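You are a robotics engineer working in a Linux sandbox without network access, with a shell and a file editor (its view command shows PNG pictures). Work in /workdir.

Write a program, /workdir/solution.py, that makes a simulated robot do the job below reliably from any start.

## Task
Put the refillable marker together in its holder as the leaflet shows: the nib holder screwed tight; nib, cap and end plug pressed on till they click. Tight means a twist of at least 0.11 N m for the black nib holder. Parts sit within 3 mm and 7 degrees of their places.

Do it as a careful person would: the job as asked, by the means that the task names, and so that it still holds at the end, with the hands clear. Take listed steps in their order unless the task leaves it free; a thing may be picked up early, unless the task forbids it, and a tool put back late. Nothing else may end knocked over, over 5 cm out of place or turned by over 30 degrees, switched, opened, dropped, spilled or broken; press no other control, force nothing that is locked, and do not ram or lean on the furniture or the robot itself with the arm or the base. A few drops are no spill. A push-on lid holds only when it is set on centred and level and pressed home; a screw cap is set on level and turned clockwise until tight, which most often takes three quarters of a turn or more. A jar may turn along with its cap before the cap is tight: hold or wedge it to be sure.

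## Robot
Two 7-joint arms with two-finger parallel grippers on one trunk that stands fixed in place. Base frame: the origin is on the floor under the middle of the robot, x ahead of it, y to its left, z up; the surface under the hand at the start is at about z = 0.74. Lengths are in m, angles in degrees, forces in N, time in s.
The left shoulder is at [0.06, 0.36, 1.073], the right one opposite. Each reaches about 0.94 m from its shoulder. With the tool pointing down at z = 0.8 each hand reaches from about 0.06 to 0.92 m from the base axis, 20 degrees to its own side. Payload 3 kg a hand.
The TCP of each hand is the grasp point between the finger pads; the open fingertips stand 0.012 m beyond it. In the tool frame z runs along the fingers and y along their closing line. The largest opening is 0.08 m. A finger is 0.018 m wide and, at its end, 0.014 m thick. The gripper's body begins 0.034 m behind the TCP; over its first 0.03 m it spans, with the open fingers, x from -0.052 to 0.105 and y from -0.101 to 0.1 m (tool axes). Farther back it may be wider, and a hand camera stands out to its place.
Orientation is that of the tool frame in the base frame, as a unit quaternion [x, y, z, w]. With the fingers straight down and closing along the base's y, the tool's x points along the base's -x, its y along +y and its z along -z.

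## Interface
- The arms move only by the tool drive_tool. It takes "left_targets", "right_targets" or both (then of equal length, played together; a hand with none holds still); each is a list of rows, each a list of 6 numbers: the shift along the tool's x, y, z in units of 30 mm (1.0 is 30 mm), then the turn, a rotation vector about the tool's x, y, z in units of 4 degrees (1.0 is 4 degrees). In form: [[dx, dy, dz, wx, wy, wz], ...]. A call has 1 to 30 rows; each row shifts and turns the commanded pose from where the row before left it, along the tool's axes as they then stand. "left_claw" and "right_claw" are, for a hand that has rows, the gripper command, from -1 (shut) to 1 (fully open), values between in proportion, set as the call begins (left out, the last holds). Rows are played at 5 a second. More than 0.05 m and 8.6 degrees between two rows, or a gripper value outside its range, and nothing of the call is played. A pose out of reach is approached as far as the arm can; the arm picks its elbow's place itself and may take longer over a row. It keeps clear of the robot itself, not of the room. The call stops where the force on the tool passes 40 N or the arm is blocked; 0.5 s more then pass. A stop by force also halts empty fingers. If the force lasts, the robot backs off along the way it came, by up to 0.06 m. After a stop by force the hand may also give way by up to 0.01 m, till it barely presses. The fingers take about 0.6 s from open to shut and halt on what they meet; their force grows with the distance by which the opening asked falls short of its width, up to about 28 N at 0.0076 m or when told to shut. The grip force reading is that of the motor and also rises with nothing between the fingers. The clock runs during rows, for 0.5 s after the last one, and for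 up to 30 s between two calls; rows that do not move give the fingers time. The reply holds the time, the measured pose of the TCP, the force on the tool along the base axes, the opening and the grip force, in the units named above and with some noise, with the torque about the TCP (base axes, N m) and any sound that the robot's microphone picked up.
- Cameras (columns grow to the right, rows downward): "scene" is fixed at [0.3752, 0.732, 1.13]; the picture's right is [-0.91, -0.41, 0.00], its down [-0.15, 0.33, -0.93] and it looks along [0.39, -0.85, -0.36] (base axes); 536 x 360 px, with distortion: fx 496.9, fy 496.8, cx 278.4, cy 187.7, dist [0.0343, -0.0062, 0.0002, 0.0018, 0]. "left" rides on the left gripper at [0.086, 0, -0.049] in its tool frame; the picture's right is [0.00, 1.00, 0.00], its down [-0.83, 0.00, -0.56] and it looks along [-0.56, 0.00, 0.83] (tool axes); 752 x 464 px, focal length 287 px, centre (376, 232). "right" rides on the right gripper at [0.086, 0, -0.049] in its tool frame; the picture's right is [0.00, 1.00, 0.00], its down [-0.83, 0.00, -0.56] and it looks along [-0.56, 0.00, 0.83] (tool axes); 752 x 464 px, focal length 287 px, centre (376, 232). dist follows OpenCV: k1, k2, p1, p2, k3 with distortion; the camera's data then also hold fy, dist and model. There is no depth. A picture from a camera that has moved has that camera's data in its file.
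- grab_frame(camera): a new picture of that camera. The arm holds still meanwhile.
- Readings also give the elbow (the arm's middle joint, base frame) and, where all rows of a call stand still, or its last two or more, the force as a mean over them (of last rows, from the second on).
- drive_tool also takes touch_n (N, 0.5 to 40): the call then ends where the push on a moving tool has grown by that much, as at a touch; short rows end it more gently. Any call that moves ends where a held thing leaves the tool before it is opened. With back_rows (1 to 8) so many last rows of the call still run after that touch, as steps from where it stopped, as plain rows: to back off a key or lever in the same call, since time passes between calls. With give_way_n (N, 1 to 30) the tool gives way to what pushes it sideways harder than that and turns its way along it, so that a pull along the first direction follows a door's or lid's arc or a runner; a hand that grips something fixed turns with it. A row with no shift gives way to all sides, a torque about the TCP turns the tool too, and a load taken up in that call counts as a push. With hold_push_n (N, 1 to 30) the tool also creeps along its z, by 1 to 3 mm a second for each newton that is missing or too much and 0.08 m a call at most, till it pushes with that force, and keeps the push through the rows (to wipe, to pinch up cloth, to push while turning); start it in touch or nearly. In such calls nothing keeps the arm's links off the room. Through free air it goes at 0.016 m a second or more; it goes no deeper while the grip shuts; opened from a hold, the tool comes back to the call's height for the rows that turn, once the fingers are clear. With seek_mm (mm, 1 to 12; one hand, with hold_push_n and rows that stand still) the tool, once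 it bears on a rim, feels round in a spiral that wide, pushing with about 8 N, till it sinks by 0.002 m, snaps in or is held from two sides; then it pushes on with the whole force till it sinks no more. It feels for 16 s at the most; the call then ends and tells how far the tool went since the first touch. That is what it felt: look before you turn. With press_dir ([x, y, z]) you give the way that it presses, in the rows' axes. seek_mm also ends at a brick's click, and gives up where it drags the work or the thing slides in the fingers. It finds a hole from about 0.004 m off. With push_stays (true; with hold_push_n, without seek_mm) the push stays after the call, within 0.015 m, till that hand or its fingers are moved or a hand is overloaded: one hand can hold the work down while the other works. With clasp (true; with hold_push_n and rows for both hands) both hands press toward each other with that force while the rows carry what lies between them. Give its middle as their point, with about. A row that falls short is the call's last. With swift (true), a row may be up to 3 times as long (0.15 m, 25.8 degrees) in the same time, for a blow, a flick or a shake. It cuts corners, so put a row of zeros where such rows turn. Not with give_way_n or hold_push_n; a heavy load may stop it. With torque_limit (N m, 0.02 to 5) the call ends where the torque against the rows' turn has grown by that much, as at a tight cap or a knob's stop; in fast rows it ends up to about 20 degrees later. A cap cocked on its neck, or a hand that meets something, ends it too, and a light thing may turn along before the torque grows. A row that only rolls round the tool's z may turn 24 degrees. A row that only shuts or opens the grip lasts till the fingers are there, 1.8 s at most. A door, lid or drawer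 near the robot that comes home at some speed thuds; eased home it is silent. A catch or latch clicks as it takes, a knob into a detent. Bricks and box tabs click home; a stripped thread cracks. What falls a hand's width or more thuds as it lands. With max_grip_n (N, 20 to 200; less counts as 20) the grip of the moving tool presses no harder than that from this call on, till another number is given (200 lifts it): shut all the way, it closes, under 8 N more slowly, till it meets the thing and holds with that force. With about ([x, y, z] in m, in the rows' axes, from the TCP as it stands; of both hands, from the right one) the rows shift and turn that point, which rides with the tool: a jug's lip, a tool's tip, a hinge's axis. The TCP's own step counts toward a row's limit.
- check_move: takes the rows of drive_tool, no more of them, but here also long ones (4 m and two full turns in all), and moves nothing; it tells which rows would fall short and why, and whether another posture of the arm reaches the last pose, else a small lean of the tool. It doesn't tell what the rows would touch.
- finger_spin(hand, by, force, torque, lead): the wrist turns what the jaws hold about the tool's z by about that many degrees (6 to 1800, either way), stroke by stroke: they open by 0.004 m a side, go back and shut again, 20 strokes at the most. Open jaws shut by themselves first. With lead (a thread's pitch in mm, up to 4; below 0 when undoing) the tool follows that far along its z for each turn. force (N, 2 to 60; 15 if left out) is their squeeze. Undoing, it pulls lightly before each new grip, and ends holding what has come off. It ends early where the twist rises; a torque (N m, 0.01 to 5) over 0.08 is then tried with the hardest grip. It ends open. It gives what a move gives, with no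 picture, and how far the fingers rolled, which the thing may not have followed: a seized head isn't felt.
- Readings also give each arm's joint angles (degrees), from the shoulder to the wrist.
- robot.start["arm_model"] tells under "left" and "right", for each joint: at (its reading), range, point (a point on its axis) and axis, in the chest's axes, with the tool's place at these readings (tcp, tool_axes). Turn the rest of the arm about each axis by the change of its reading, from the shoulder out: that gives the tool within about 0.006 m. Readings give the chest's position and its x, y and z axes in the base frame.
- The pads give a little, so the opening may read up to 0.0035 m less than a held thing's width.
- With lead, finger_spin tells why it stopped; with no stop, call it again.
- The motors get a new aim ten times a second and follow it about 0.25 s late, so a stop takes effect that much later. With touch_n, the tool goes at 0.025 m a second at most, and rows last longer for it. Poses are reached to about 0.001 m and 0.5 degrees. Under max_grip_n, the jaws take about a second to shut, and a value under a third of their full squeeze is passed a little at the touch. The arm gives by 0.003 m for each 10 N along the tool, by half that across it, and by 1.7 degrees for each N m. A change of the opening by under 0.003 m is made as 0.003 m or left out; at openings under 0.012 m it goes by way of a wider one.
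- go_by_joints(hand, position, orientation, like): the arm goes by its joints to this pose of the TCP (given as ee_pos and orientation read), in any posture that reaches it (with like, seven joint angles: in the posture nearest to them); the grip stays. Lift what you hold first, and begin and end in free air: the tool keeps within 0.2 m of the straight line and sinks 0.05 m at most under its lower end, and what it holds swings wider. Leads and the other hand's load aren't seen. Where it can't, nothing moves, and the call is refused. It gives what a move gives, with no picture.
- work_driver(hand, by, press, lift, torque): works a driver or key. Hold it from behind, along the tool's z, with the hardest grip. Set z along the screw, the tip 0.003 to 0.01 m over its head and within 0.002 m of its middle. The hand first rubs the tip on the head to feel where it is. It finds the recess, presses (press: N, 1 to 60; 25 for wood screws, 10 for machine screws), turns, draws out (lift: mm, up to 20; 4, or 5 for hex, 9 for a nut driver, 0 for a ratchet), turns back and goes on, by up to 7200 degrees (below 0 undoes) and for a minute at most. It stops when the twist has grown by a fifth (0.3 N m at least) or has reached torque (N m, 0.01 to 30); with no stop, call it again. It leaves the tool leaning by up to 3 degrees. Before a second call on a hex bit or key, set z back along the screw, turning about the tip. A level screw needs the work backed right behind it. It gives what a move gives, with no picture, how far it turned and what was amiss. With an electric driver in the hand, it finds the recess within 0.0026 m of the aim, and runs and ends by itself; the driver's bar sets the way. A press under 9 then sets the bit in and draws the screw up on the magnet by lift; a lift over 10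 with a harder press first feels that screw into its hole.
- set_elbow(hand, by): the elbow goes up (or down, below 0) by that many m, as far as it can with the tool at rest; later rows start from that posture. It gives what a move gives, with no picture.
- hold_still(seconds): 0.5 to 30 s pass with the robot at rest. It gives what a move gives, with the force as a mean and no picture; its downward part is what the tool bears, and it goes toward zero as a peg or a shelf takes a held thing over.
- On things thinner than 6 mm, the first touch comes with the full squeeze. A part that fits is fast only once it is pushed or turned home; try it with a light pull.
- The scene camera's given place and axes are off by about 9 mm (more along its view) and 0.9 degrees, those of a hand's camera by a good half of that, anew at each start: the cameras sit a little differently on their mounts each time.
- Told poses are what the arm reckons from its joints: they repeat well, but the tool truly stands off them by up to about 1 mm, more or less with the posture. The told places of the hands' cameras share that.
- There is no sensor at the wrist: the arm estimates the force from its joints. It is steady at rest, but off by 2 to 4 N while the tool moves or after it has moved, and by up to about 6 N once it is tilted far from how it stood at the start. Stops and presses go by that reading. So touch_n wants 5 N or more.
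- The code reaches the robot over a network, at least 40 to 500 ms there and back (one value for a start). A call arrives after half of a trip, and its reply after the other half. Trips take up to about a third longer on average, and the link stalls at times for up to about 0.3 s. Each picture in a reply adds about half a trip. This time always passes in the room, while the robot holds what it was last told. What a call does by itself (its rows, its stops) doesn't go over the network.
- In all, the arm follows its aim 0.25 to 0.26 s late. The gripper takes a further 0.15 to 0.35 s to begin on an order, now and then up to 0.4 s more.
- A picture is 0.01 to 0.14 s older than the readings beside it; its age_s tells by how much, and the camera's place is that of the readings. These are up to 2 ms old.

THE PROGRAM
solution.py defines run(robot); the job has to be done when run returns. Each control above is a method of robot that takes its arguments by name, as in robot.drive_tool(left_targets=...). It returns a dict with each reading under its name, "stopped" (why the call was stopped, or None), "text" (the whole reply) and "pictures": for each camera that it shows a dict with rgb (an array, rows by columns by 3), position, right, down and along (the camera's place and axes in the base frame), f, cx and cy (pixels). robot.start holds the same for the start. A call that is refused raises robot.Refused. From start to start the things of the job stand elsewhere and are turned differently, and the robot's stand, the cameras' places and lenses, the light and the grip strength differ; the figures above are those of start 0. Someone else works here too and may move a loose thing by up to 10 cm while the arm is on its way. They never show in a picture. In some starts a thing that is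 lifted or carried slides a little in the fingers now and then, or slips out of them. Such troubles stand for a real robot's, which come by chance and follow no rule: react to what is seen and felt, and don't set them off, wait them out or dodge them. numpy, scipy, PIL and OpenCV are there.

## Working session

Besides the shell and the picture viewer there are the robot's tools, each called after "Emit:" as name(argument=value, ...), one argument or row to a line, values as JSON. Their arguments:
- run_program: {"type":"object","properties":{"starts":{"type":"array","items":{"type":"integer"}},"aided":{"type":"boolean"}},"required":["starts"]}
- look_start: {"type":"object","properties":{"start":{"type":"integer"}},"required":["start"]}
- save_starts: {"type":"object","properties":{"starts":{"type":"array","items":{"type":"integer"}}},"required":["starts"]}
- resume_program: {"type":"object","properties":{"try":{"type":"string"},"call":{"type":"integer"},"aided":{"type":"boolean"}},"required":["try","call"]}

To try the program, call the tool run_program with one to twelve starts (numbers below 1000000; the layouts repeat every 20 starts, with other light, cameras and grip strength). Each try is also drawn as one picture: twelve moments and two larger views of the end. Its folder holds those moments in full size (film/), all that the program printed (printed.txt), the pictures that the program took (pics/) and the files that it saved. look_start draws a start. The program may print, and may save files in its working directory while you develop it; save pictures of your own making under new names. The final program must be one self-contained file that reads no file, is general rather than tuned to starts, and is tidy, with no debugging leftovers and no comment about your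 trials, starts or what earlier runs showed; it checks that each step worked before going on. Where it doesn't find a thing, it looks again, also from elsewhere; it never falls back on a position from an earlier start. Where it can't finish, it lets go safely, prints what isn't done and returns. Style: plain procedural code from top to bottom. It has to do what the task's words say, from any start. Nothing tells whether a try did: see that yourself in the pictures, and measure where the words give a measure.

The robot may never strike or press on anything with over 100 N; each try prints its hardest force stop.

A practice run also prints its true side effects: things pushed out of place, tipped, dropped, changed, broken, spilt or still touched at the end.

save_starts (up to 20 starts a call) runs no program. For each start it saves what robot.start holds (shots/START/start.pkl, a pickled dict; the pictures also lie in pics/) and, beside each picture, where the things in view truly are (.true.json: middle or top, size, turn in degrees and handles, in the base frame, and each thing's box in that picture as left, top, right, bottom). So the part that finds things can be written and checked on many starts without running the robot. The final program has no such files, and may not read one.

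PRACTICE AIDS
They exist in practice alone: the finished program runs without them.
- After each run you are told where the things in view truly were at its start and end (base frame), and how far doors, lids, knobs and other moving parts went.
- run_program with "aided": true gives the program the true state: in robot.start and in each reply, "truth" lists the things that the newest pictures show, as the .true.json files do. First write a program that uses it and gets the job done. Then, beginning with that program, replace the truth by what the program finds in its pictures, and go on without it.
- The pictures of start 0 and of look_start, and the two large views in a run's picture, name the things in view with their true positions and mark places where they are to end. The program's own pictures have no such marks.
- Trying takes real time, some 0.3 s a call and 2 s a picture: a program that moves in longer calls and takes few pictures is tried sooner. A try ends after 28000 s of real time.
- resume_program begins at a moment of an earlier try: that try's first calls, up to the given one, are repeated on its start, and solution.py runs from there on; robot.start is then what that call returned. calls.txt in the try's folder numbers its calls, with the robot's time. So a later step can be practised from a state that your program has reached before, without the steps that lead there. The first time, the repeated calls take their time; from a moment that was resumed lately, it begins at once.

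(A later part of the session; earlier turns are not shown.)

View /workdir/runs/065_start458/film.png

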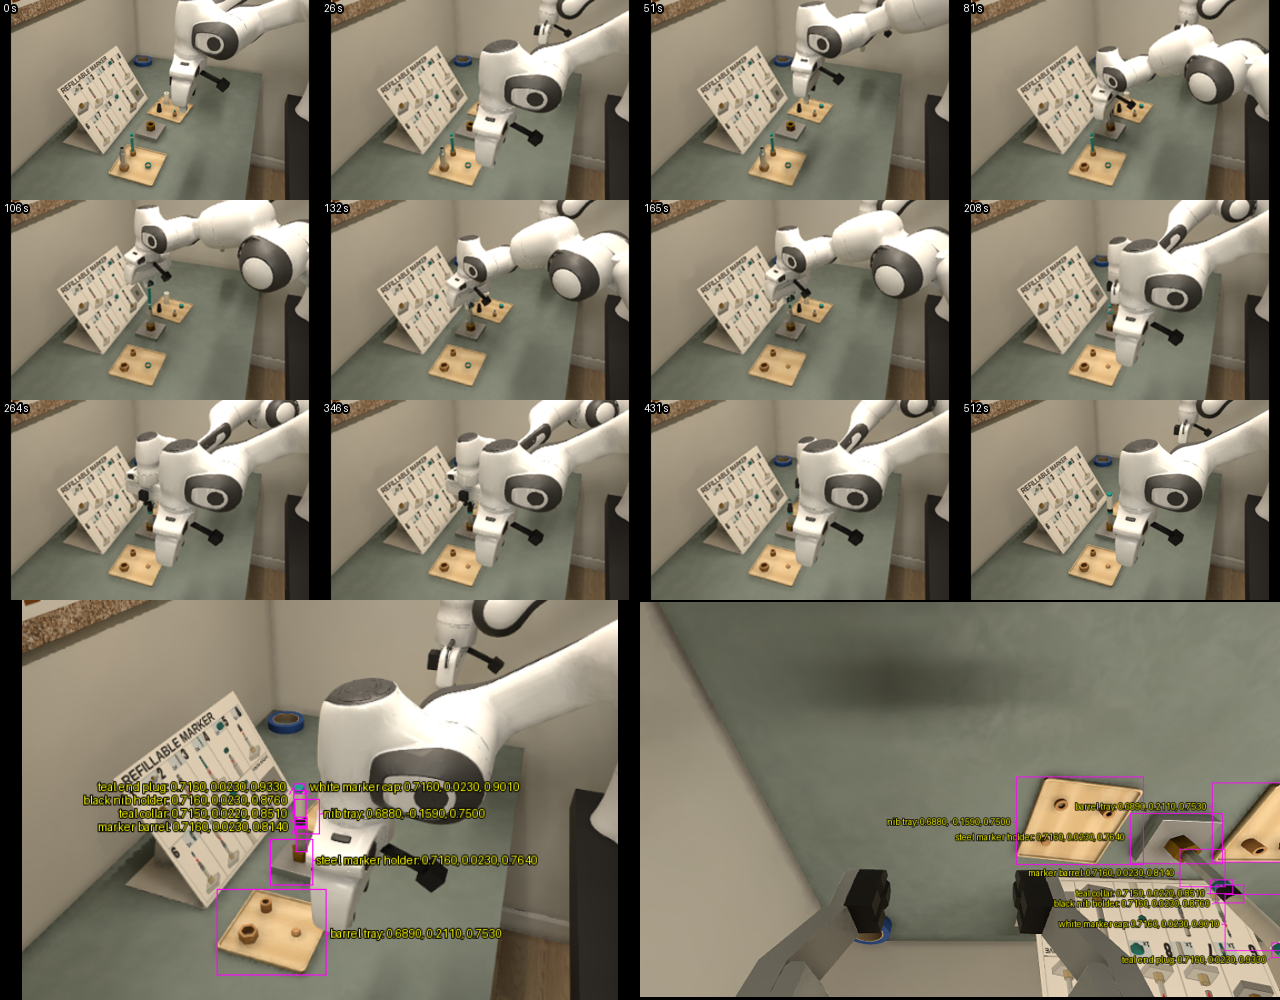

